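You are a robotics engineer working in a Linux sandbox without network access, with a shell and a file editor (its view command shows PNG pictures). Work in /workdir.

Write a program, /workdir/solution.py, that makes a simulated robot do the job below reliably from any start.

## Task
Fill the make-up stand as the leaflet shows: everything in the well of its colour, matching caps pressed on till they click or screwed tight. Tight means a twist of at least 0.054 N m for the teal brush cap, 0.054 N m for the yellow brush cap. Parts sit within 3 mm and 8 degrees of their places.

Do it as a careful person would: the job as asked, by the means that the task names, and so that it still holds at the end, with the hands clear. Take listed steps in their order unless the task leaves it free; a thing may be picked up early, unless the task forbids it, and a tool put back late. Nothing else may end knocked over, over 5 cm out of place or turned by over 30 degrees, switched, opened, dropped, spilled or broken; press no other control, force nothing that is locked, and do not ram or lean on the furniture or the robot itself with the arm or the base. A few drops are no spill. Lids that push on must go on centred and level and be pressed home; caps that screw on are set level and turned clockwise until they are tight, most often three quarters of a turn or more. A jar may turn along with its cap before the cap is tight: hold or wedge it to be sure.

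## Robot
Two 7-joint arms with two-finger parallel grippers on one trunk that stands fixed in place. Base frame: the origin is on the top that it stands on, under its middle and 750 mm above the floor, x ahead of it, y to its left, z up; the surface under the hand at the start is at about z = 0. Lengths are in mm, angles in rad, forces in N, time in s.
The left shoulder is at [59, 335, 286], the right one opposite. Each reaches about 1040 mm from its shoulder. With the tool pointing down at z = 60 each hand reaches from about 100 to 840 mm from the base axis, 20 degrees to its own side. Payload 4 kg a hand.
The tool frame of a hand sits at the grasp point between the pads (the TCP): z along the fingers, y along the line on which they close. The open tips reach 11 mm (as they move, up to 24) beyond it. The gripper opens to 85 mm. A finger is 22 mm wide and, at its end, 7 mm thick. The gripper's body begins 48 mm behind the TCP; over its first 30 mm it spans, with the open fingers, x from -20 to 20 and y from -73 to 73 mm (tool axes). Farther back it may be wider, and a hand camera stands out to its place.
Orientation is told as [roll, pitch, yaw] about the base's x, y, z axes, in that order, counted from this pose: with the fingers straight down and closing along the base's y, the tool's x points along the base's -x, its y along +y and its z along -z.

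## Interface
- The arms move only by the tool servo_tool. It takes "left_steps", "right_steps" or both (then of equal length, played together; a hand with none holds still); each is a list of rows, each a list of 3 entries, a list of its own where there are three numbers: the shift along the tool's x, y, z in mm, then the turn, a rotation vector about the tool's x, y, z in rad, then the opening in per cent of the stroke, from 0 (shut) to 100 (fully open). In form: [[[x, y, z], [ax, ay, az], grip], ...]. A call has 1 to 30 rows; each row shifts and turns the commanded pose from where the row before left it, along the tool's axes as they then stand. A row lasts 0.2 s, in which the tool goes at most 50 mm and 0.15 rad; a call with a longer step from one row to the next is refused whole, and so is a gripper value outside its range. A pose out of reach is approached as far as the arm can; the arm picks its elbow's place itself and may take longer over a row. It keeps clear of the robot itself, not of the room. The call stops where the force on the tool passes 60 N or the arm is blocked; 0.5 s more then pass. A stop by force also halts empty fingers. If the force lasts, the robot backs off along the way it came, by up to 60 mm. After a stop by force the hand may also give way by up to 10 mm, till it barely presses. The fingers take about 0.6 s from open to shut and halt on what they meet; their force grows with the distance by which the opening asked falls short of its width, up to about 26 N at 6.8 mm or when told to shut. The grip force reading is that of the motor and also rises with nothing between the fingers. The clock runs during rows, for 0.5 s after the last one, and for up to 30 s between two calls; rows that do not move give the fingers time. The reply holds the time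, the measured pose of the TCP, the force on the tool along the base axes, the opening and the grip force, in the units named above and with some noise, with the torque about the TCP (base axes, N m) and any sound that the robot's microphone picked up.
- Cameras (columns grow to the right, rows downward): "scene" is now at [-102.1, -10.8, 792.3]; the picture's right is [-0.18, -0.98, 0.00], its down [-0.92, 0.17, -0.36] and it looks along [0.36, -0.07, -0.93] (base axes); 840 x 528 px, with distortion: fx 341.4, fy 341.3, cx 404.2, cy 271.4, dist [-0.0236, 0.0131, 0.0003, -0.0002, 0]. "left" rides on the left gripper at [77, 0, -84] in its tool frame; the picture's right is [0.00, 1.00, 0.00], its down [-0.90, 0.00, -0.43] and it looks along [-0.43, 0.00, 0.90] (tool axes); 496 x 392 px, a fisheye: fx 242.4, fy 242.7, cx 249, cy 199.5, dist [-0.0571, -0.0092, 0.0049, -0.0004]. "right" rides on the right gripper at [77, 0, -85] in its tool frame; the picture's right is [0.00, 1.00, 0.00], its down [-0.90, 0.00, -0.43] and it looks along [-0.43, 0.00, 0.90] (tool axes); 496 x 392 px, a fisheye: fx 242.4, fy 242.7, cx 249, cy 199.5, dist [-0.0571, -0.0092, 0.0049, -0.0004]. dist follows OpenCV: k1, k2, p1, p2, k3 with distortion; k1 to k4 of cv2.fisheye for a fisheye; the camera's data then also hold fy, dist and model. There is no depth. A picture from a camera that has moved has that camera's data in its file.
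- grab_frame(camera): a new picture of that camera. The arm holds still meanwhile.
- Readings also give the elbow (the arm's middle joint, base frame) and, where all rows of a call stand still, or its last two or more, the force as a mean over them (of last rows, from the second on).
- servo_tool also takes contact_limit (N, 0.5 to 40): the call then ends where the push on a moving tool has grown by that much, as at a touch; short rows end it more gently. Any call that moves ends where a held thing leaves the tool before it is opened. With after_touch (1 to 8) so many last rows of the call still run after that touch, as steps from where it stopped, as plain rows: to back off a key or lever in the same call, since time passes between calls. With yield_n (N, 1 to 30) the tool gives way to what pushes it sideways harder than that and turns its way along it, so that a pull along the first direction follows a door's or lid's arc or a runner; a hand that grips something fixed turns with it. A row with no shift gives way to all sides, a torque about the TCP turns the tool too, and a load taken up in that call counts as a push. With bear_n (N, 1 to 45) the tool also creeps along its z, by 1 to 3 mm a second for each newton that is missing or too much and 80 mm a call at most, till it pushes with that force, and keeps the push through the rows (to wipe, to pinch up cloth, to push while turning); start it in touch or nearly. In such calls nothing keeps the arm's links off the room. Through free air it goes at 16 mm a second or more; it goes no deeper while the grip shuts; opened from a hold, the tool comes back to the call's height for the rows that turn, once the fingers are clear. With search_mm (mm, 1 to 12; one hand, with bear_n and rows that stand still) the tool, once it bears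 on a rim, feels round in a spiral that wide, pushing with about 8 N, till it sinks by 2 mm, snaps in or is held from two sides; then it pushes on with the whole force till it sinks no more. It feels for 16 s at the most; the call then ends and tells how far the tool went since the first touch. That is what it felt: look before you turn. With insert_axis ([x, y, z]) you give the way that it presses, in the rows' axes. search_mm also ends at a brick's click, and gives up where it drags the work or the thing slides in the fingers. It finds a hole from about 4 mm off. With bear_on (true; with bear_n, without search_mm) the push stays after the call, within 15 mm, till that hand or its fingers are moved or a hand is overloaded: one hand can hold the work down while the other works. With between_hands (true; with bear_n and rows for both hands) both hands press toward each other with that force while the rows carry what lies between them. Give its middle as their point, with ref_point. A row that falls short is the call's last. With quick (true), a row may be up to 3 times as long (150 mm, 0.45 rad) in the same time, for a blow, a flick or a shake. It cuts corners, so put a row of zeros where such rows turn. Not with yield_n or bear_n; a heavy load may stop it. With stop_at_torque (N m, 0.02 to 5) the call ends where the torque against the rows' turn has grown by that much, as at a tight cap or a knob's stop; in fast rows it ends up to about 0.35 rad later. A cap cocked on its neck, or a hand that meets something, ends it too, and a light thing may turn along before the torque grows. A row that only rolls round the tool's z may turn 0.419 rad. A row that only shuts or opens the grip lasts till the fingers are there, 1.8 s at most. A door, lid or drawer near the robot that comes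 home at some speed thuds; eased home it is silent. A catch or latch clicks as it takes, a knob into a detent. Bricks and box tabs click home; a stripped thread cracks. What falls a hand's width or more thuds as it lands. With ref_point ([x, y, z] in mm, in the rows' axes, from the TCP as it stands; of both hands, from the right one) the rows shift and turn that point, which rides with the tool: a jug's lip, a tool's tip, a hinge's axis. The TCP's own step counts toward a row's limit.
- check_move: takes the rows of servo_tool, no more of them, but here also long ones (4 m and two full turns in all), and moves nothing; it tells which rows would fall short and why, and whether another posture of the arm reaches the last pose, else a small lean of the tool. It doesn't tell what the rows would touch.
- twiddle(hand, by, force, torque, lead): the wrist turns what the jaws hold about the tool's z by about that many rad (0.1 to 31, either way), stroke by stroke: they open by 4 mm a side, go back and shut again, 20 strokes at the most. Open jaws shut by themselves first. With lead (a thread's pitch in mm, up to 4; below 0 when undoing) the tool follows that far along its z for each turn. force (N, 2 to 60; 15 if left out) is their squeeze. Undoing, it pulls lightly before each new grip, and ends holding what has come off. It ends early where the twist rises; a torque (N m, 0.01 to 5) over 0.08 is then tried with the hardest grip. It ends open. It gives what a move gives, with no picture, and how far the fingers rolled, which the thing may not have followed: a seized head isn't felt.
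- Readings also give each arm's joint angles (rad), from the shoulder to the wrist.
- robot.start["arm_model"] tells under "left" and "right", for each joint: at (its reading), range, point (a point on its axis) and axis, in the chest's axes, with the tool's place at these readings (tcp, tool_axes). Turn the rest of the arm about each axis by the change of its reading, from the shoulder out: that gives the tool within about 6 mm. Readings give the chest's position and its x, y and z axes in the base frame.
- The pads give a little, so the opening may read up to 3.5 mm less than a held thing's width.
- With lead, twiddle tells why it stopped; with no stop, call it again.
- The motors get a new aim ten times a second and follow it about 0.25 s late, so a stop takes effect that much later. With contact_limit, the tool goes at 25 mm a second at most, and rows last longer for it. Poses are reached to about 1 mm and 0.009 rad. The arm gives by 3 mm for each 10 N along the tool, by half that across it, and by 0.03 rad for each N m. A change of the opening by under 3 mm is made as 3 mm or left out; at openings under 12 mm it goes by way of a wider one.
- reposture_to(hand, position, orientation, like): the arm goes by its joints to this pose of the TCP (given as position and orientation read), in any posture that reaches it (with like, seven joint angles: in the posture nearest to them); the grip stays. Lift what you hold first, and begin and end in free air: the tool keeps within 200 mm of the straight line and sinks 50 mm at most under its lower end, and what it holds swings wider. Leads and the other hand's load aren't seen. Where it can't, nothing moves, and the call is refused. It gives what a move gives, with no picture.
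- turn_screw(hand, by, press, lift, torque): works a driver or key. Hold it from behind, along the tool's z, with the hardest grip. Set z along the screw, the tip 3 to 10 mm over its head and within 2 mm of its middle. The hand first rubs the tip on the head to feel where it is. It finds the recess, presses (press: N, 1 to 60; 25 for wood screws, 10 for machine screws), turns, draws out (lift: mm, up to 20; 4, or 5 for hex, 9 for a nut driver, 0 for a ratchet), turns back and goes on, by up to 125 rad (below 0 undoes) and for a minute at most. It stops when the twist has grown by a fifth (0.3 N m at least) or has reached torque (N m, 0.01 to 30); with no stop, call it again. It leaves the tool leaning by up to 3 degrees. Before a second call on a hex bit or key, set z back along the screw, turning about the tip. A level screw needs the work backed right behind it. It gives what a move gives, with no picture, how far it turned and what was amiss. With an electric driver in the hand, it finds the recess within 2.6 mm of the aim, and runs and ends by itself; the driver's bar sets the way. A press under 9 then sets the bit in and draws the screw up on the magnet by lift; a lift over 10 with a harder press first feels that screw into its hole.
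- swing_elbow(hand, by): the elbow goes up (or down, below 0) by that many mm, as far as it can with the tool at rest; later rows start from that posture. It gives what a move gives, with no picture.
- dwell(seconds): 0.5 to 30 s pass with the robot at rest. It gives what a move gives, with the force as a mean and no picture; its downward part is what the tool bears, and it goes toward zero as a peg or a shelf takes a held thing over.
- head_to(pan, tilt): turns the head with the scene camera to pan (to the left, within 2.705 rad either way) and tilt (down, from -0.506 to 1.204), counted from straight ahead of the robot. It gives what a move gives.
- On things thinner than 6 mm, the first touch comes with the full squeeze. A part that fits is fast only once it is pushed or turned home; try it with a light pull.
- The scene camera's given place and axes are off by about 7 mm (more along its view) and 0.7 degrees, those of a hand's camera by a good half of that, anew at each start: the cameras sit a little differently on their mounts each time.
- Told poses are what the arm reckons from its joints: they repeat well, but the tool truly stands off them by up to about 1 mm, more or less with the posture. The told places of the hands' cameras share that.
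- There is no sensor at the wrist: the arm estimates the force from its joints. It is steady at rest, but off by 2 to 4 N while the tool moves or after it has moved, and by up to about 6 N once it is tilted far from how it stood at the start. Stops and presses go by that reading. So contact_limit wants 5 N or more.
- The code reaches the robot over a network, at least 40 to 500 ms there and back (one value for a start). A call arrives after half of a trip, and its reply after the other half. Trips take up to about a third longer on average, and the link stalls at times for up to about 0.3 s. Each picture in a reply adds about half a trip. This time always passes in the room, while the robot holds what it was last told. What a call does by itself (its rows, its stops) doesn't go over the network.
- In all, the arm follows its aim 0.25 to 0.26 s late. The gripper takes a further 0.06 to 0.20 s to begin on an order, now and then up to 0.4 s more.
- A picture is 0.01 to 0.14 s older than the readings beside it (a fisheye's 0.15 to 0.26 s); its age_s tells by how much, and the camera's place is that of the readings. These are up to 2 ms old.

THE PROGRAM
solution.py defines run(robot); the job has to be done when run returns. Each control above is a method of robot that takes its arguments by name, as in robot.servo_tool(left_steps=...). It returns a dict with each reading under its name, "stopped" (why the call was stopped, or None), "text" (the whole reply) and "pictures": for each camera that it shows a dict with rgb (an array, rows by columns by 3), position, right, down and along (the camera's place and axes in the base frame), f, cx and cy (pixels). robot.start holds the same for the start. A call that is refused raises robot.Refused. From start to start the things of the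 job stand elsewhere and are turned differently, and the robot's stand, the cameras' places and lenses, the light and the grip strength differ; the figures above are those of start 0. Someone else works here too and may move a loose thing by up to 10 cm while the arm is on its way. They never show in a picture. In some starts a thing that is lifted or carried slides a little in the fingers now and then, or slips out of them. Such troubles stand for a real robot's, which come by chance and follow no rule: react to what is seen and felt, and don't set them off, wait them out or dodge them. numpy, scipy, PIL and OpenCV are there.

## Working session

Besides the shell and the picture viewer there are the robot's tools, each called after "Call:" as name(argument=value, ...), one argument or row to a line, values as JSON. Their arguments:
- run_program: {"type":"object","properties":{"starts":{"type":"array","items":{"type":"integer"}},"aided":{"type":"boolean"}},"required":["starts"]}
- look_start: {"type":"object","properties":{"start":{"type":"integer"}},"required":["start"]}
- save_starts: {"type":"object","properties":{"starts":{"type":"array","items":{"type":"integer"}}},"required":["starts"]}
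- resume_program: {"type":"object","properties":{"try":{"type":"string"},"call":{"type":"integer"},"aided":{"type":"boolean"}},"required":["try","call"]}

Start 0 reads:
time: 0.0
left_position: [407.5, 212.9, 324.8]
left_orientation: [0.0, 0.0, -0.002]
left_wrist_force: [0.0, 0.0, 0.0]
left_torque: [0.0, 0.0, 0.0]
left_gripper_width: 85.2
left_finger_force: 0.2
left_joint angles: [-0.23, 0.195, -0.668, 1.63, 0.124, 1.36, 2.686]
left_elbow: [133.9, 353.9, 698.9]
right_position: [448.4, -100.9, 272.4]
right_orientation: [0.0, 0.0, 0.0]
right_wrist_force: [0.0, 0.0, 0.0]
right_torque: [0.0, 0.0, 0.0]
right_gripper_width: 85.2
right_finger_force: 0.1
right_joint angles: [0.175, 0.422, -0.531, 1.499, 0.218, 1.279, 2.412]
right_elbow: [228.1, -306.9, 670.8]
chest position: [0.1, -0.2, 285.9]
chest axes: [[1.0, -0.0002, 0.0], [0.0002, 1.0, 0.0], [0.0, 0.0, 1.0]]
head pan, tilt: [-0.185, 1.201]
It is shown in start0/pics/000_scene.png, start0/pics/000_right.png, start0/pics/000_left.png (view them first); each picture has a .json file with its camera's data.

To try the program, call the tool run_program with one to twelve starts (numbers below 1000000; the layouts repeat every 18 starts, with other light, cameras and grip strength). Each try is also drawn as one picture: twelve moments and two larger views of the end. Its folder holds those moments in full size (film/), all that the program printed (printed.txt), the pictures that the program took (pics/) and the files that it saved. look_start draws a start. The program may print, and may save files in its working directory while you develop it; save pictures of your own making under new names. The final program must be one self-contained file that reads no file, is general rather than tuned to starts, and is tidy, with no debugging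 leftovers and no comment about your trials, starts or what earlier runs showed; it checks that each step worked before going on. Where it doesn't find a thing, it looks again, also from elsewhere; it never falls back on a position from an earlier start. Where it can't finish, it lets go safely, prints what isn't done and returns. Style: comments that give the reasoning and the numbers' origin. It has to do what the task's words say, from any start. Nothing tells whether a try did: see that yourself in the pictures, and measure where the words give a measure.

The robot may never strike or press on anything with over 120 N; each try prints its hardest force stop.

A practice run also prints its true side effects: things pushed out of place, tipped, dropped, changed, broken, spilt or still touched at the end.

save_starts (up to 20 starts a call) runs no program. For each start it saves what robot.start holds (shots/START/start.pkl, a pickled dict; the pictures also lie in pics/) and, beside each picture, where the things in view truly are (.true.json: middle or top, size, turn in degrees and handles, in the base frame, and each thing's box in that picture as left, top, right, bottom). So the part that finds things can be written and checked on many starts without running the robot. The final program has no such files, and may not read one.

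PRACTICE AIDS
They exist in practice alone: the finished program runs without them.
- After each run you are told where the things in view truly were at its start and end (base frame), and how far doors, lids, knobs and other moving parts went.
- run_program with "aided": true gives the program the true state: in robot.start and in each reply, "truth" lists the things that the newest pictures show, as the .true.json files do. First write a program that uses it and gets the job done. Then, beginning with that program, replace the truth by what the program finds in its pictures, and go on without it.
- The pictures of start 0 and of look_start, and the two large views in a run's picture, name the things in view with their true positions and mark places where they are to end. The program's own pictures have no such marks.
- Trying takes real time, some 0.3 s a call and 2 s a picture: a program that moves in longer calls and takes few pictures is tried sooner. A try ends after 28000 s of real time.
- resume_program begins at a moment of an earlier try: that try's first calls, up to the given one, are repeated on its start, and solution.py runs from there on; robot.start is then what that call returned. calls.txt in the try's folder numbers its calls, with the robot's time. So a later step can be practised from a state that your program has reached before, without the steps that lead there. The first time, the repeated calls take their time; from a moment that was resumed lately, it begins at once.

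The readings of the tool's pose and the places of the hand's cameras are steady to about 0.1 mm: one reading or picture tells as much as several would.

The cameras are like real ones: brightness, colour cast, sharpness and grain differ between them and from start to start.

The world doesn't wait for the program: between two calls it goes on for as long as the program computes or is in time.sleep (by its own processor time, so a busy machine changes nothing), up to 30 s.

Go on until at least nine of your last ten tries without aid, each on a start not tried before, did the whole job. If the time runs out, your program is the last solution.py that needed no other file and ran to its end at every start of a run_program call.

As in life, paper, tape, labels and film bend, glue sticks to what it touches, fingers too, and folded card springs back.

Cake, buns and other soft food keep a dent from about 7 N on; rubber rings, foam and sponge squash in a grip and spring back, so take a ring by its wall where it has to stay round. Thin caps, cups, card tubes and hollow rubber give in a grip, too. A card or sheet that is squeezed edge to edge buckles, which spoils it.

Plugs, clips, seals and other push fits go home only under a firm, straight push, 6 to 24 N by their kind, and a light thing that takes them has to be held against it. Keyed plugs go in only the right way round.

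```bash
cd /workdir; ls -laR . | head -50; cat start0/pics/*.json; nproc; free -g; python3 -c "import cv2,scipy,numpy;print(cv2.__version__,scipy.__version__,numpy.__version__)"; pip list 2>/dev/null
```

```text
.:
total 16
drwxr-xr-x  4 agent agent 4096 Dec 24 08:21 .
drwxr-xr-x 22 root  root  4096 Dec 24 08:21 ..
drwxr-xr-x  2 agent agent 4096 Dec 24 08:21 pics
drwxr-xr-x  3 agent agent 4096 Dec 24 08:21 start0

./pics:
total 8
drwxr-xr-x 2 agent agent 4096 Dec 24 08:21 .
drwxr-xr-x 4 agent agent 4096 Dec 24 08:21 ..

./start0:
total 12
drwxr-xr-x 3 agent agent 4096 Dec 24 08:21 .
drwxr-xr-x 4 agent agent 4096 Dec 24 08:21 ..
drwxr-xr-x 2 agent agent 4096 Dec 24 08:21 pics

./start0/pics:
total 1196
drwxr-xr-x 2 agent agent   4096 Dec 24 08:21 .
drwxr-xr-x 3 agent agent   4096 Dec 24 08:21 ..
-rw-r--r-- 1 agent agent    271 Jan  1  1970 000_left.json
-rw-r--r-- 1 agent agent 302959 Jan  1  1970 000_left.png
-rw-r--r-- 1 agent agent    270 Jan  1  1970 000_right.json
-rw-r--r-- 1 agent agent 306456 Jan  1  1970 000_right.png
-rw-r--r-- 1 agent agent    275 Jan  1  1970 000_scene.json
-rw-r--r-- 1 agent agent 591804 Jan  1  1970 000_scene.png
{"position": [330.6, 213.0, 408.5], "right": [0.0014, 1.0, 0.0005], "down": [0.9022, -0.0015, 0.4312], "along": [0.4312, -0.0002, -0.9022], "f": 242.4, "cx": 249.0, "cy": 199.5, "fy": 242.7, "dist": [-0.0571, -0.0092, 0.0049, -0.0004], "model": "fisheye", "age_s": 0.242}{"position": [371.2, -101.2, 357.1], "right": [0.0014, 1.0, 0.0003], "down": [0.9023, -0.0014, 0.431], "along": [0.431, -0.0004, -0.9023], "f": 242.4, "cx": 249.0, "cy": 199.5, "fy": 242.7, "dist": [-0.0571, -0.0092, 0.0049, -0.0004], "model": "fisheye", "age_s": 0.219}{"position": [-102.1, -10.8, 792.3], "right": [-0.1841, -0.9829, 0.0], "down": [-0.9161, 0.1716, -0.3624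], "along": [0.3562, -0.0667, -0.932], "f": 341.4, "cx": 404.2, "cy": 271.4, "fy": 341.3, "dist": [-0.0236, 0.0131, 0.0003, -0.0002, 0], "model": "radial", "age_s": 0.029}2
               total        used        free      shared  buff/cache   available
Mem:               3           0           3           0           0           3
Swap:              0           0           0
4.12.0 1.16.1 2.3.5
```

View /workdir/start0/pics/000_scene.png

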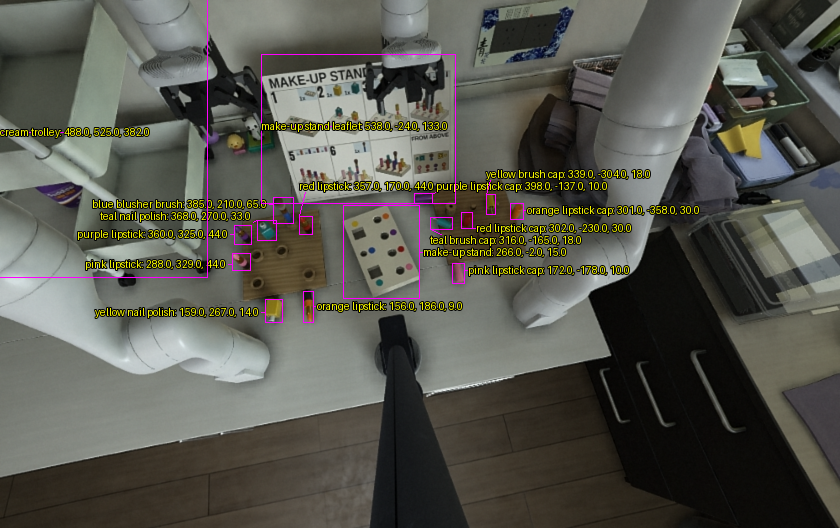

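View /workdir/start0/pics/000_right.png

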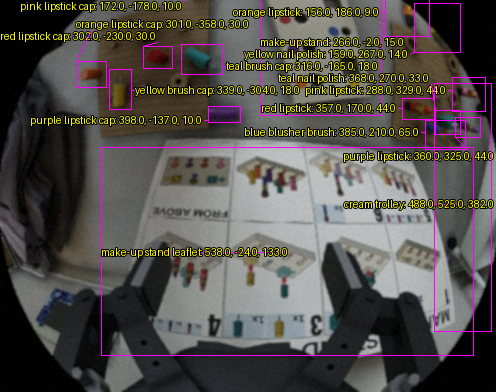

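View /workdir/start0/pics/000_left.png

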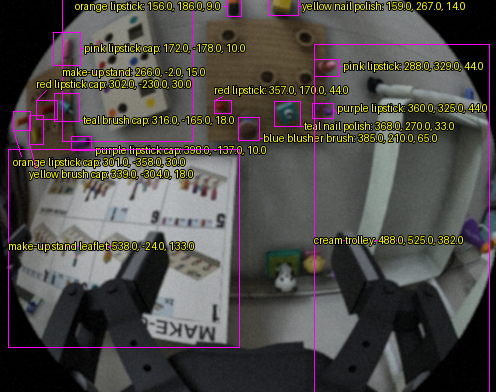

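Call:
save_starts(
  starts=[0,1,2,3,4,5,6,7,8,9,10,11,12,13,14,15,16,17],
)

```text
shots/0: start.pkl, pics/000_scene.true.json, pics/000_right.true.json, pics/000_left.true.json
shots/1: start.pkl, pics/000_scene.true.json, pics/000_right.true.json, pics/000_left.true.json
shots/2: start.pkl, pics/000_scene.true.json, pics/000_right.true.json, pics/000_left.true.json
shots/3: start.pkl, pics/000_scene.true.json, pics/000_right.true.json, pics/000_left.true.json
shots/4: start.pkl, pics/000_scene.true.json, pics/000_right.true.json, pics/000_left.true.json
shots/5: start.pkl, pics/000_scene.true.json, pics/000_right.true.json, pics/000_left.true.json
shots/6: start.pkl, pics/000_scene.true.json, pics/000_right.true.json, pics/000_left.true.json
shots/7: start.pkl, pics/000_scene.true.json, pics/000_right.true.json, pics/000_left.true.json
shots/8: start.pkl, pics/000_scene.true.json, pics/000_right.true.json, pics/000_left.true.json
shots/9: start.pkl, pics/000_scene.true.json, pics/000_right.true.json, pics/000_left.true.json
shots/10: start.pkl, pics/000_scene.true.json, pics/000_right.true.json, pics/000_left.true.json
shots/11: start.pkl, pics/000_scene.true.json, pics/000_right.true.json, pics/000_left.true.json
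shots/12: start.pkl, pics/000_scene.true.json, pics/000_right.true.json, pics/000_left.true.json
shots/13: start.pkl, pics/000_scene.true.json, pics/000_right.true.json, pics/000_left.true.json
shots/14: start.pkl, pics/000_scene.true.json, pics/000_right.true.json, pics/000_left.true.json
shots/15: start.pkl, pics/000_scene.true.json, pics/000_right.true.json, pics/000_left.true.json
shots/16: start.pkl, pics/000_scene.true.json, pics/000_right.true.json, pics/000_left.true.json
shots/17: start.pkl, pics/000_scene.true.json, pics/000_right.true.json, pics/000_left.true.json
```

```bash
cd /workdir; ls -R shots/0; cat shots/0/pics/000_scene.true.json; python3 -c "
import pickle
s=pickle.load(open('shots/0/start.pkl','rb'))
for k,v in s.items():
    if k=='pictures':
        for c,p in v.items(): print(c,{a:(b if a!='rgb' else b.shape) for a,b in p.items()})
    else: print(k,v)
"
```

```text
shots/0:
pics
start.pkl

shots/0/pics:
000_left.json
000_left.png
000_left.true.json
000_right.json
000_right.png
000_right.true.json
000_scene.json
000_scene.png
000_scene.true.json
{"time_s": 0.0, "things": [{"name": "make-up stand", "centre": [266.0, -2.0, 15.0], "size": [210.0, 120.0, 30.0], "yaw": 12.0, "tilt": 0, "foot_top_z": [0.0, 30.0], "box": [343, 205, 419, 298]}, {"name": "pink lipstick", "centre": [288.0, 329.0, 44.0], "size": [19.0, 19.0, 72.0], "yaw": -28.0, "tilt": 0, "foot_top_z": [8.0, 80.0], "box": [232, 253, 250, 270]}, {"name": "red lipstick", "centre": [357.0, 170.0, 44.0], "size": [19.0, 19.0, 72.0], "yaw": 48.0, "tilt": 0, "foot_top_z": [8.0, 80.0], "box": [299, 216, 312, 234]}, {"name": "purple lipstick", "centre": [360.0, 325.0, 44.0], "size": [19.0, 19.0, 72.0], "yaw": 175.0, "tilt": 0, "foot_top_z": [8.0, 80.0], "box": [234, 225, 251, 244]}, {"name": "orange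 lipstick", "centre": [156.0, 186.0, 9.0], "size": [19.0, 19.0, 72.0], "yaw": 90.0, "tilt": 90, "foot_top_z": [-1.0, 20.0], "box": [303, 291, 313, 322]}, {"name": "teal nail polish", "centre": [368.0, 270.0, 33.0], "size": [28.0, 28.0, 50.0], "yaw": -64.0, "tilt": 0, "foot_top_z": [8.0, 58.0], "box": [257, 220, 276, 240]}, {"name": "yellow nail polish", "centre": [159.0, 267.0, 14.0], "size": [28.0, 28.0, 50.0], "yaw": 78.0, "tilt": 90, "foot_top_z": [0.0, 28.0], "box": [265, 299, 282, 322]}, {"name": "blue blusher brush", "centre": [385.0, 210.0, 65.0], "size": [25.0, 25.0, 114.0], "yaw": 90.0, "tilt": 0, "foot_top_z": [8.0, 122.0], "box": [273, 197, 293, 223]}, {"name": "pink lipstick cap", "centre": [172.0, -178.0, 10.0], "size": [20.0, 20.0, 44.0], "yaw": -92.0, "tilt": 90, "foot_top_z": [-2.0, 22.0], "box": [452, 263, 464, 283]}, {"name": "red lipstick cap", "centre": [302.0, -230.0, 30.0], "size": [20.0, 20.0, 44.0], "yaw": -82.0, "tilt": 0, "foot_top_z": [8.0, 52.0], "box": [461, 212, 472, 228]}, {"name": "purple lipstick cap", "centre": [398.0, -137.0, 10.0], "size": [20.0, 20.0, 44.0], "yaw": 179.0, "tilt": 90, "foot_top_z": [-1.0, 21.0], "box": [414, 193, 432, 203]}, {"name": "orange lipstick cap", "centre": [301.0, -358.0, 30.0], "size": [20.0, 20.0, 44.0], "yaw": -163.0, "tilt": 0, "foot_top_z": [8.0, 52.0], "box": [510, 203, 523, 219]}, {"name": "teal brush cap", "centre": [316.0, -165.0, 18.0], "size": [20.0, 20.0, 58.0], "yaw": -37.0, "tilt": 92, "foot_top_z": [7.0, 29.0], "box": [430, 217, 452, 229]}, {"name": "yellow brush cap", "centre": [339.0, -304.0, 18.0], "size": [20.0, 20.0, 58.0], "yaw": -100.0, "tilt": 92, "foot_top_z": [3.0, 33.0], "box": [486, 194, 495, 214]}, {"name": "make-up stand leaflet", "centre": [538.0, -24.0, 133.0], "size": [420.0, 193.0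, 265.0], "yaw": -92.0, "tilt": 0, "foot_top_z": [0.0, 265.0], "box": [261, 54, 455, 203]}, {"name": "cream trolley", "centre": [488.0, 525.0, 382.0], "size": [235.0, 376.0, 684.0], "yaw": -90.0, "tilt": 0, "foot_top_z": [40.0, 724.0], "box": [-45, -10, 207, 277]}]}stopped None
text time: 0.0
left_position: [407.5, 212.9, 324.8]
left_orientation: [0.0, 0.0, -0.002]
left_wrist_force: [0.0, 0.0, 0.0]
left_torque: [0.0, 0.0, 0.0]
left_gripper_width: 85.2
left_finger_force: 0.2
left_joint angles: [-0.23, 0.195, -0.668, 1.63, 0.124, 1.36, 2.686]
left_elbow: [133.9, 353.9, 698.9]
right_position: [448.4, -100.9, 272.4]
right_orientation: [0.0, 0.0, 0.0]
right_wrist_force: [0.0, 0.0, 0.0]
right_torque: [0.0, 0.0, 0.0]
right_gripper_width: 85.2
right_finger_force: 0.1
right_joint angles: [0.175, 0.422, -0.531, 1.499, 0.218, 1.279, 2.412]
right_elbow: [228.1, -306.9, 670.8]
chest position: [0.1, -0.2, 285.9]
chest axes: [[1.0, -0.0002, 0.0], [0.0002, 1.0, 0.0], [0.0, 0.0, 1.0]]
head pan, tilt: [-0.185, 1.201]
time 0.0
left_position [407.5, 212.9, 324.8]
left_orientation [0.0, 0.0, -0.002]
left_wrist_force [0.0, 0.0, 0.0]
left_torque [0.0, 0.0, 0.0]
left_gripper_width 85.2
left_finger_force 0.2
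left_joint angles [-0.23, 0.195, -0.668, 1.63, 0.124, 1.36, 2.686]
left_elbow [133.9, 353.9, 698.9]
right_position [448.4, -100.9, 272.4]
right_orientation [0.0, 0.0, 0.0]
right_wrist_force [0.0, 0.0, 0.0]
right_torque [0.0, 0.0, 0.0]
right_gripper_width 85.2
right_finger_force 0.1
right_joint angles [0.175, 0.422, -0.531, 1.499, 0.218, 1.279, 2.412]
right_elbow [228.1, -306.9, 670.8]
chest position [0.1, -0.2, 285.9]
chest axes [[1.0, -0.0002, 0.0], [0.0002, 1.0, 0.0], [0.0, 0.0, 1.0]]
head pan, tilt [-0.185, 1.201]
scene {'position': array([-102.1,  -10.8,  792.3]), 'right': array([-0.1841, -0.9829,  0.    ]), 'down': array([-0.9161,  0.1716, -0.3624]), 'along': array([ 0.3562, -0.0667, -0.932 ]), 'f': 341.4, 'cx': 404.2, 'cy': 271.4, 'fy': 341.3, 'dist': array([-0.0236,  0.0131,  0.0003, -0.0002,  0.    ]), 'model': 'radial', 'age_s': 0.029, 'rgb': (528, 840, 3)}
right {'position': array([ 371.2, -101.2,  357.1]), 'right': array([1.4e-03, 1.0e+00, 3.0e-04]), 'down': array([ 0.9023, -0.0014,  0.431 ]), 'along': array([ 4.310e-01, -4.000e-04, -9.023e-01]), 'f': 242.4, 'cx': 249.0, 'cy': 199.5, 'fy': 242.7, 'dist': array([-0.0571, -0.0092,  0.0049, -0.0004]), 'model': 'fisheye', 'age_s': 0.219, 'rgb': (392, 496, 3)}
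left {'position': array([330.6, 213. , 408.5]), 'right': array([1.4e-03, 1.0e+00, 5.0e-04]), 'down': array([ 0.9022, -0.0015,  0.4312]), 'along': array([ 4.312e-01, -2.000e-04, -9.022e-01]), 'f': 242.4, 'cx': 249.0, 'cy': 199.5, 'fy': 242.7, 'dist': array([-0.0571, -0.0092,  0.0049, -0.0004]), 'model': 'fisheye', 'age_s': 0.242, 'rgb': (392, 496, 3)}
arm_model {'left': {'at': [-0.23021, 0.19495, -0.66916, 1.62979, 0.12392, 1.35944, 2.68659], 'range': [[-3.05433, 3.05433], [-2.19911, 2.19911], [-3.05433, 3.05433], [0.03491, 2.53073], [-3.05433, 3.05433], [-2.04204, 2.04204], [-3.05433, 3.05433]], 'point': [[60.0, 330.0, -128.3], [58.8, 335.2, 0.0], [97.0, 350.7, 206.4], [134.0, 354.3, 413.6], [314.4, 258.8, 370.7], [407.3, 213.1, 348.5], [407.3, 213.0, 181.0]], 'axis': [[0.0, 0.0, -1.0], [-0.2282, 0.9736, 0.0], [0.1885, 0.0442, 0.9811], [0.4136, 0.9025, -0.1201], [0.878, -0.4303, -0.2095], [0.4402, 0.8979, 0.0007], [0.0006, 0.0005, -1.0]], 'slides': [False, False, False, False, False, False, False], 'tcp': [407.4, 213.1, 39.0], 'tool_axes': [[-1.0, 0.0008, -0.0006], [0.0008, 1.0, 0.0005], [0.0006, 0.0005, -1.0]]}, 'right': {'at': [0.17436, 0.42202, -0.53023, 1.49906, 0.21799, 1.27898, 2.41222], 'range': [[-3.05433, 3.05433], [-2.19911, 2.19911], [-3.05433, 3.05433], [0.03491, 2.53073], [-3.05433, 3.05433], [-2.04204, 2.04204], [-3.05433, 3.05433]], 'point': [[60.0, -330.0, -128.3], [60.9, -335.3, 0.0], [146.9, -326.6, 192.0], [227.9, -306.8, 385.2], [373.0, -168.9, 326.7], [448.6, -101.2, 296.3], [448.5, -101.0, 128.8]], 'axis': [[0.0, 0.0, 1.0], [-0.1735, 0.9848, 0.0], [-0.4034, -0.071, -0.9123], [-0.604, 0.7696, 0.2071], [-0.7145, -0.638, 0.2871], [-0.666, 0.7459, 0.0], [-0.0004, -0.0004, 1.0]], 'slides': [False, False, False, False, False, False, False], 'tcp': [448.6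, -100.9, -13.2], 'tool_axes': [[-1.0, 0.0005, -0.0004], [0.0005, 1.0, 0.0004], [0.0004, 0.0004, -1.0]]}}
```

```bash
cd /workdir; mkdir -p tmp; python3 -c "
import json,pickle,cv2,numpy as np
for i in range(18):
    t=json.load(open(f'shots/{i}/pics/000_scene.true.json'))
    s=pickle.load(open(f'shots/{i}/start.pkl','rb'))
    print('---',i,s['left_position'],s['right_position'],s['chest position'],s['head pan, tilt'])
    for x in t['things']:
        if i<4 or not any(k in x['name'] for k in ['lipstick','polish','brush']):
            print('  ',x['name'],[int(v) for v in x['centre']],[int(v) for v in x['size']],x['yaw'],x['tilt'],{k:v for k,v in x.items() if k not in ('name','centre','size','yaw','tilt','foot_top_z','box')} or '')
ims=[]
for i in range(18):
    s=pickle.load(open(f'shots/{i}/start.pkl','rb'))
    ims.append(s['pictures']['scene']['rgb'][:,:,::-1])
for k in range(3):
    cv2.imwrite(f'tmp/m{k}.png',np.vstack([np.hstack(ims[k*6+2*r:k*6+2*r+2]) for r in range(3)]))
"
```

```text
--- 0 [407.5, 212.9, 324.8] [448.4, -100.9, 272.4] [0.1, -0.2, 285.9] [-0.185, 1.201]
   make-up stand [266, -2, 15] [210, 120, 30] 12.0 0 
   pink lipstick [288, 329, 44] [19, 19, 72] -28.0 0 
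   red lipstick [357, 170, 44] [19, 19, 72] 48.0 0 
   purple lipstick [360, 325, 44] [19, 19, 72] 175.0 0 
   orange lipstick [156, 186, 9] [19, 19, 72] 90.0 90 
   teal nail polish [368, 270, 33] [28, 28, 50] -64.0 0 
   yellow nail polish [159, 267, 14] [28, 28, 50] 78.0 90 
   blue blusher brush [385, 210, 65] [25, 25, 114] 90.0 0 
   pink lipstick cap [172, -178, 10] [20, 20, 44] -92.0 90 
   red lipstick cap [302, -230, 30] [20, 20, 44] -82.0 0 
   purple lipstick cap [398, -137, 10] [20, 20, 44] 179.0 90 
   orange lipstick cap [301, -358, 30] [20, 20, 44] -163.0 0 
   teal brush cap [316, -165, 18] [20, 20, 58] -37.0 92 
   yellow brush cap [339, -304, 18] [20, 20, 58] -100.0 92 
   make-up stand leaflet [538, -24, 133] [420, 193, 265] -92.0 0 
   cream trolley [488, 525, 382] [235, 376, 684] -90.0 0 
--- 1 [455.1, 63.3, 255.8] [537.5, -445.5, 273.4] [0.1, 0.0, 285.8] [-0.161, 1.08]
   make-up stand [269, -58, 15] [210, 120, 30] 104.0 0 
   pink lipstick [235, 128, 44] [19, 19, 72] 90.0 0 
   red lipstick [275, 132, 44] [19, 19, 72] 97.0 0 
   purple lipstick [228, 183, 44] [19, 19, 72] -169.0 0 
   orange lipstick [342, 187, 44] [19, 19, 72] -174.0 0 
   teal nail polish [417, 205, 33] [28, 28, 50] -57.0 0 
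   yellow nail polish [363, 114, 33] [28, 28, 50] -160.0 0 
   blue blusher brush [385, 160, 65] [25, 25, 114] 90.0 0 
   pink lipstick cap [437, -383, 10] [20, 20, 44] 75.0 90 
   red lipstick cap [177, -334, 10] [20, 20, 44] -98.0 90 
   purple lipstick cap [275, -366, 30] [20, 20, 44] -5.0 0 
   orange lipstick cap [302, -307, 30] [20, 20, 44] -111.0 0 
   teal brush cap [186, -306, 10] [20, 20, 58] 48.0 92 
   yellow brush cap [328, -254, 18] [20, 20, 58] 141.0 92 
   make-up stand leaflet [561, -37, 133] [420, 193, 265] -93.0 0 Traceback (most recent call last):
  File "<string>", line 9, in <module>
    print('  ',x['name'],[int(v) for v in x['centre']],[int(v) for v in x['size']],x['yaw'],x['tilt'],{k:v for k,v in x.items() if k not in ('name','centre','size','yaw','tilt','foot_top_z','box')} or '')
                                                                        ~^^^^^^^^
KeyError: 'size'
```

View /workdir/tmp/m0.png

```text
The path /workdir/tmp/m0.png does not exist. Please provide a valid path.
```

```bash
cd /workdir; mkdir -p tmp; python3 -c "
import json,pickle,cv2,numpy as np
for i in range(18):
    t=json.load(open(f'shots/{i}/pics/000_scene.true.json'))
    s=pickle.load(open(f'shots/{i}/start.pkl','rb'))
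    print('---',i,s['left_position'],s['right_position'],s['chest position'],s['head pan, tilt'])
    L=[]
    for x in t['things']:
        if not any(k in x['name'] for k in ['lipstick','polish','brush']):
            print('  ',*[v for k,v in x.items() if k not in ('box','foot_top_z')])
        else:
            L.append(''.join(w[0:2] for w in x['name'].split())+str([int(v) for v in x['centre']]).replace(' ','')+('L' if x['tilt']>20 else ''))
    print('  ',' '.join(L))
ims=[]
for i in range(18):
    s=pickle.load(open(f'shots/{i}/start.pkl','rb'))
    ims.append(s['pictures']['scene']['rgb'][:,:,::-1])
for k in range(3):
    cv2.imwrite(f'tmp/m{k}.png',np.vstack([np.hstack(ims[k*6+2*r:k*6+2*r+2]) for r in range(3)]))
" | sed 's/\.0//g'
```

```text
--- 0 [407.5, 212.9, 324.8] [448.4, -100.9, 272.4] [0.1, -0.2, 285.9] [-0.185, 1.201]
   make-up stand [266, -2, 15] [210, 120, 30] 12 0
   make-up stand leaflet [538, -24, 133] [420, 193, 265] -92 0
   cream trolley [488, 525, 382] [235, 376, 684] -90 0
   pili[288,329,44] reli[357,170,44] puli[360,325,44] orli[156,186,9]L tenapo[368,270,33] yenapo[159,267,14]L blblbr[385,210,65] pilica[172,-178,10]L relica[302,-230,30] pulica[398,-137,10]L orlica[301,-358,30] tebrca[316,-165,18]L yebrca[339,-304,18]L
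--- 1 [455.1, 63.3, 255.8] [537.5, -445.5, 273.4] [0.1, 0, 285.8] [-0.161, 18]
   make-up stand [269, -58, 15] [210, 120, 30] 104 0
   make-up stand leaflet [561, -37, 133] [420, 193, 265] -93 0
   dark brown hand towel [488, -601, 13] [[672, -627, 29], [368, -456, 16], [286, -634, 4], [549, -759, 9]] 39 [[571, -734, 3], [286, -634, 4], [335, -684, 4], [549, -759, 9]] 0.27
   pili[235,128,44] reli[275,132,44] puli[228,183,44] orli[342,187,44] tenapo[417,205,33] yenapo[363,114,33] blblbr[385,160,65] pilica[437,-383,10]L relica[177,-334,10]L pulica[275,-366,30] orlica[302,-307,30] tebrca[186,-306,10]L yebrca[328,-254,18]L
--- 2 [452.7, 81.7, 332.3] [487.4, -240.7, 263.6] [-0, 0.1, 285.8] [-0.182, 1.201]
   make-up stand [264, -12, 15] [210, 120, 30] -96 0
   make-up stand leaflet [536, -60, 133] [420, 193, 265] -90 0
   make-up stand fittings board [310, -260, 17] [200, 220, 34] -90 0
   pili[403,377,9]L reli[466,271,9]L puli[183,170,36] orli[303,194,44] tenapo[136,185,25] yenapo[342,272,33] blblbr[385,210,65] pilica[299,-187,30] relica[442,-310,10]L pulica[215,-196,30] orlica[360,-243,30] tebrca[337,-375,10]L yebrca[279,-311,18]L
--- 3 [447.5, 104.6, 308.5] [470.9, -271.8, 289.8] [0, -0.1, 285.8] [0.113, 1.185]
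   make-up stand [271, -66, 15] [210, 120, 30] -91 0
   make-up stand leaflet [557, -89, 133] [420, 193, 265] -86 0
   make-up stand fittings board [310, -310, 17] [200, 220, 34] -90 0
   pili[184,135,36] reli[292,277,44] puli[382,257,44] orli[262,215,44] tenapo[157,232,14]L yenapo[436,247,29] blblbr[385,160,65] pilica[443,-359,10]L relica[299,-442,10]L pulica[265,-191,23]L orlica[417,-295,30] tebrca[371,-299,18]L yebrca[324,-299,18]L
--- 4 [431.7, 158.5, 324.3] [488.6, -236.9, 318.9] [-0, 0, 285.8] [-0.166, 1.126]
   make-up stand [281, 5, 15] [210, 120, 30] 150 0
   make-up stand leaflet [525, -6, 133] [420, 193, 265] -91 0
   make-up stand parts board [310, 240, 16] [200, 220, 32] -90 0
   pili[272,201,44] reli[285,387,9]L puli[395,293,44] orli[159,284,9]L tenapo[350,373,14]L yenapo[242,246,33] blblbr[385,210,65] pilica[442,-350,10]L relica[381,-300,30] pulica[443,-280,10]L orlica[390,-216,30] tebrca[221,-332,18]L yebrca[344,-171,18]L
--- 5 [249.2, 282.1, 272.1] [375.2, -24.2, 282.1] [0, -0.1, 285.7] [0.271, 1.164]
   make-up stand [235, 63, 15] [210, 120, 30] -92 0
   make-up stand leaflet [485, 53, 133] [420, 193, 265] -90 0
   make-up stand parts board [260, 290, 16] [200, 220, 32] -90 0
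   pili[152,210,44] reli[223,321,44] puli[212,439,9]L orli[173,385,44] tenapo[303,316,33] yenapo[300,429,14]L blblbr[335,260,65] pilica[177,-262,30] relica[124,-152,10]L pulica[272,-143,30] orlica[250,-218,30] tebrca[77,-204,10]L yebrca[247,-289,18]L
--- 6 [426, 172.1, 334.4] [436.4, -144.8, 349.2] [-0.2, 0.1, 285.8] [-044, 1.108]
   make-up stand [261, -14, 15] [210, 120, 30] 13 0
   make-up stand leaflet [545, 10, 133] [420, 193, 265] -91 0
   make-up stand parts board [310, 240, 16] [200, 220, 32] -90 0
   pili[414,339,44] reli[346,271,44] puli[343,335,44] orli[228,336,44] tenapo[267,223,33] yenapo[286,384,14]L blblbr[385,210,65] pilica[358,-248,30] relica[304,-134,10]L pulica[412,-283,30] orlica[315,-252,30] tebrca[384,-387,12]L yebrca[262,-294,18]L
--- 7 [405.4, 216.4, 298.5] [407.5, -212.2, 354.9] [-0.1, 0.2, 285.7] [084, 1.164]
   make-up stand [288, 6, 15] [210, 120, 30] -87 0
   make-up stand parts board [310, 240, 16] [200, 220, 32] -90 0
   cream trolley [488, 525, 382] [235, 376, 684] -90 0
   pili[357,256,44] reli[164,324,9]L puli[370,332,44] orli[265,252,44] tenapo[204,234,33] yenapo[332,199,33] blblbr[385,210,65] pilica[329,-356,30] relica[409,-322,30] pulica[328,-136,10]L orlica[366,-318,30] tebrca[234,-237,18]L yebrca[221,-170,18]L
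--- 8 [437.7, 322.8, 317.5] [443.6, -121.1, 293.3] [0.1, -0.1, 285.8] [0.347, 1.201]
   make-up stand [281, 87, 15] [210, 120, 30] -179 0
   cream trolley [488, 575, 382] [235, 376, 684] -90 0
   make-up stand leaflet [547, 58, 133] [420, 193, 265] -95 0
   pili[287,217,44] reli[335,255,44] puli[280,281,44] orli[204,217,44] tenapo[206,336,33] yenapo[391,321,33] blblbr[385,260,65] pilica[293,-277,30] relica[395,-260,30] pulica[205,-291,30] orlica[219,-166,30] tebrca[357,-114,18]L yebrca[192,-217,16]L
--- 9 [441.8, 127.9, 276.8] [409.2, -210.1, 348] [0, 0, 285.6] [-084, 198]
   make-up stand [267, 1, 15] [210, 120, 30] -74 0
   make-up stand leaflet [547, -64, 133] [420, 193, 265] -96 0
   make-up stand parts board [310, 240, 16] [200, 220, 32] -90 0
   pili[378,162,44] reli[271,198,44] puli[386,258,44] orli[315,162,44] tenapo[379,315,33] yenapo[203,238,33] blblbr[385,210,65] pilica[343,-163,30] relica[303,-258,30] pulica[261,-346,30] orlica[172,-199,10]L tebrca[172,-269,10]L yebrca[392,-243,18]L
--- 10 [433.3, 153.9, 305.8] [492.6, -229.7, 303.1] [-0.1, 0, 285.8] [016, 1.112]
   make-up stand [260, -17, 15] [210, 120, 30] 98 0
   make-up stand leaflet [557, 13, 133] [420, 193, 265] -90 0
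   make-up stand parts board [310, 240, 16] [200, 220, 32] -90 0
   pili[281,163,44] reli[156,243,9]L puli[322,210,44] orli[267,223,44] tenapo[357,333,33] yenapo[380,265,33] blblbr[385,210,65] pilica[234,-266,30] relica[443,-306,10]L pulica[391,-322,30] orlica[293,-184,30] tebrca[312,-248,18]L yebrca[223,-195,18]L
--- 11 [437.7, 140.8, 281.8] [498.9, -215, 284.8] [-0, -0.1, 285.6] [099, 1.141]
   make-up stand [288, 1, 15] [210, 120, 30] -82 0
   make-up stand leaflet [536, -26, 133] [420, 193, 265] -92 0
   make-up stand parts board [310, 240, 16] [200, 220, 32] -90 0
   pili[255,383,9]L reli[346,325,44] puli[277,263,44] orli[462,320,10]L tenapo[365,163,33] yenapo[363,269,33] blblbr[385,210,65] pilica[304,-170,30] relica[334,-242,30] pulica[442,-314,10]L orlica[411,-135,10]L tebrca[411,-283,18]L yebrca[219,-383,10]L
--- 12 [412.3, 203.5, 267.1] [501.8, -208.7, 255.8] [-0.1, -0, 285.8] [-089, 1.126]
   make-up stand [279, -37, 15] [210, 120, 30] -175 0
   make-up stand leaflet [554, -22, 133] [420, 193, 265] -90 0
   make-up stand parts board [310, 240, 16] [200, 220, 32] -90 0
   pili[327,281,44] reli[285,281,44] puli[158,321,9]L orli[375,315,44] tenapo[311,382,14]L yenapo[329,167,33] blblbr[385,210,65] pilica[409,-348,30] relica[236,-245,30] pulica[314,-137,10]L orlica[359,-287,30] tebrca[389,-195,18]L yebrca[196,-310,17]L
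--- 13 [422, 182.8, 259.1] [499.8, -212.9, 268.2] [-0.1, 0, 285.8] [045, 1.114]
   make-up stand [267, -15, 15] [210, 120, 30] -92 0
   make-up stand leaflet [549, -60, 133] [420, 193, 265] -91 0
   make-up stand parts board [310, 240, 16] [200, 220, 32] -90 0
   pili[411,323,44] reli[337,276,44] puli[468,277,9]L orli[339,211,44] tenapo[264,162,33] yenapo[358,326,33] blblbr[385,210,65] pilica[235,-203,30] relica[341,-381,10]L pulica[393,-305,30] orlica[288,-248,30] tebrca[403,-397,10]L yebrca[395,-206,18]L
--- 14 [403.4, 221.1, 329.2] [435.6, -146.8, 267.2] [0.2, -0.1, 285.9] [-0.182, 1.112]
   make-up stand [280, 3, 15] [210, 120, 30] -81 0
   make-up stand leaflet [551, -72, 133] [420, 193, 265] -96 0
   make-up stand fittings board [310, -260, 17] [200, 220, 34] -90 0
   pili[229,237,44] reli[349,218,44] puli[406,303,44] orli[204,302,44] tenapo[274,228,33] yenapo[345,333,33] blblbr[385,210,65] pilica[218,-241,30] relica[272,-383,10]L pulica[364,-252,30] orlica[309,-264,30] tebrca[256,-137,17]L yebrca[294,-377,10]L
--- 15 [438.5, 136.9, 323.2] [489.2, -237.3, 321.1] [-0.1, 0.1, 285.7] [-0.236, 1.201]
   make-up stand [218, -77, 15] [210, 120, 30] 20 0
   make-up stand leaflet [503, -56, 133] [420, 193, 265] -82 0
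   cream trolley [438, 475, 382] [235, 376, 684] -90 0
   pili[104,127,9]L reli[158,267,44] puli[288,204,44] orli[305,243,44] tenapo[234,336,14]L yenapo[414,213,14]L blblbr[335,160,65] pilica[254,-311,30] relica[164,-216,30] pulica[343,-227,30] orlica[225,-371,30] tebrca[196,-211,18]L yebrca[341,-382,18]L
--- 16 [411.6, 205, 320.6] [427.1, -170.7, 338.3] [-0, -0.1, 285.7] [-009, 1.127]
   make-up stand [275, -13, 15] [210, 120, 30] -95 0
   make-up stand leaflet [540, -1, 133] [420, 193, 265] -90 0
   cream trolley [488, 525, 382] [235, 376, 684] -90 0
   pili[157,251,9]L reli[207,166,44] puli[153,281,9]L orli[368,169,44] tenapo[238,213,33] yenapo[367,281,33] blblbr[385,210,65] pilica[328,-161,30] relica[218,-273,30] pulica[390,-293,30] orlica[267,-350,30] tebrca[380,-171,18]L yebrca[207,-235,18]L
--- 17 [368.3, 74.8, 349.2] [431.8, -330.4, 298.3] [0.1, 0, 285.8] [012, 1.119]
   make-up stand [267, -108, 15] [210, 120, 30] -92 0
   make-up stand leaflet [542, -126, 133] [420, 193, 265] -85 0
   make-up stand fittings board [310, -360, 17] [200, 220, 34] -90 0
   pili[381,283,9]L reli[355,154,44] puli[333,283,9]L orli[313,115,44] tenapo[249,159,33] yenapo[326,63,33] blblbr[385,110,65] pilica[219,-373,30] relica[164,-273,10]L pulica[294,-263,30] orlica[248,-330,30] tebrca[278,-277,18]L yebrca[289,-370,18]L
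```

View /workdir/tmp/m0.png

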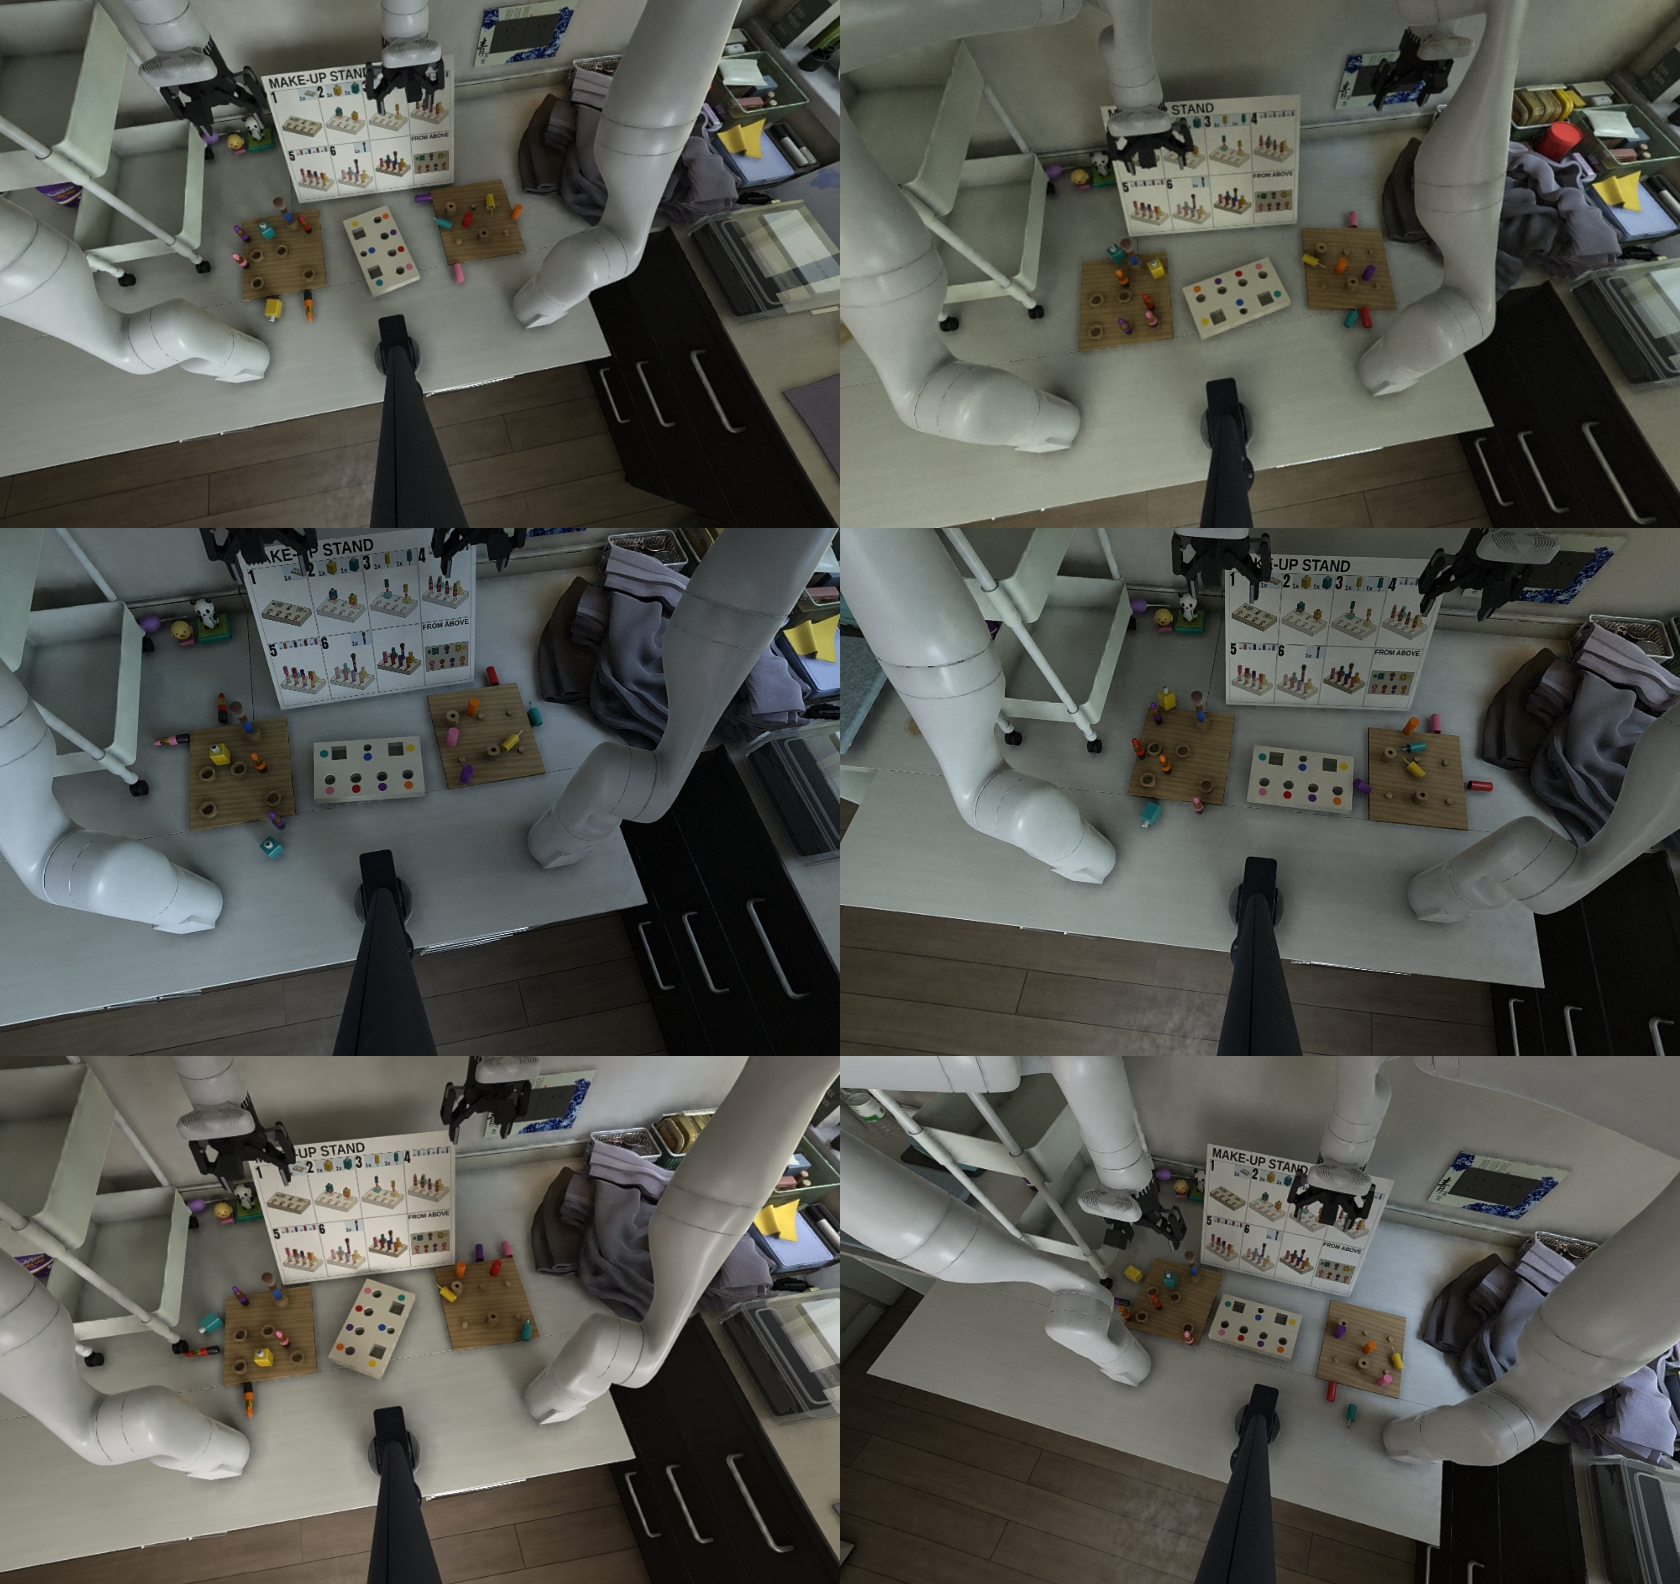

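```bash
cd /workdir; cat > tmp/cam.py <<'E'
import numpy as np,cv2,pickle,json
def project(p,P):
    P=np.asarray(P,float)
    R=np.array([p['right'],p['down'],p['along']],float)
    q=(P-np.asarray(p['position']))@R.T
    d=p['dist']
    if p['model']=='fisheye':
        r=np.hypot(q[...,0],q[...,1]);th=np.arctan2(r,q[...,2])
        td=th*(1+d[0]*th**2+d[1]*th**4+d[2]*th**6+d[3]*th**8)
        s=td/np.maximum(r,1e-9);x=q[...,0]*s;y=q[...,1]*s
    else:
        a=q[...,0]/q[...,2];b=q[...,1]/q[...,2];r2=a*a+b*b
        k=1+d[0]*r2+d[1]*r2**2+d[4]*r2**3
        x=a*k+2*d[2]*a*b+d[3]*(r2+2*a*a);y=b*k+d[2]*(r2+2*b*b)+2*d[3]*a*b
    return np.stack([p['f']*x+p['cx'],p['fy']*y+p['cy']],-1)
def ortho(p,x0,x1,y0,y1,z,s):
    X,Y=np.meshgrid(np.arange(x1,x0,-1/s),np.arange(y1,y0,-1/s),indexing='ij')
    uv=project(p,np.stack([X,Y,np.full_like(X,z)],-1)).astype(np.float32)
    return cv2.remap(p['rgb'],uv[...,0],uv[...,1],cv2.INTER_CUBIC)
def start(i): return pickle.load(open(f'/workdir/shots/{i}/start.pkl','rb'))
E
cd tmp; python3 -c "
from cam import *
ims=[]
for i in range(6,18):
    o=ortho(start(i)['pictures']['scene'],40,540,-520,520,8,0.75)[:,:,::-1].copy()
    cv2.putText(o,str(i),(5,25),0,1,(0,0,255),2)
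    ims.append(o)
cv2.imwrite('m.png',np.vstack([np.hstack(ims[2*r:2*r+2]) for r in range(6)]))
"
```

```text
(no output)
```

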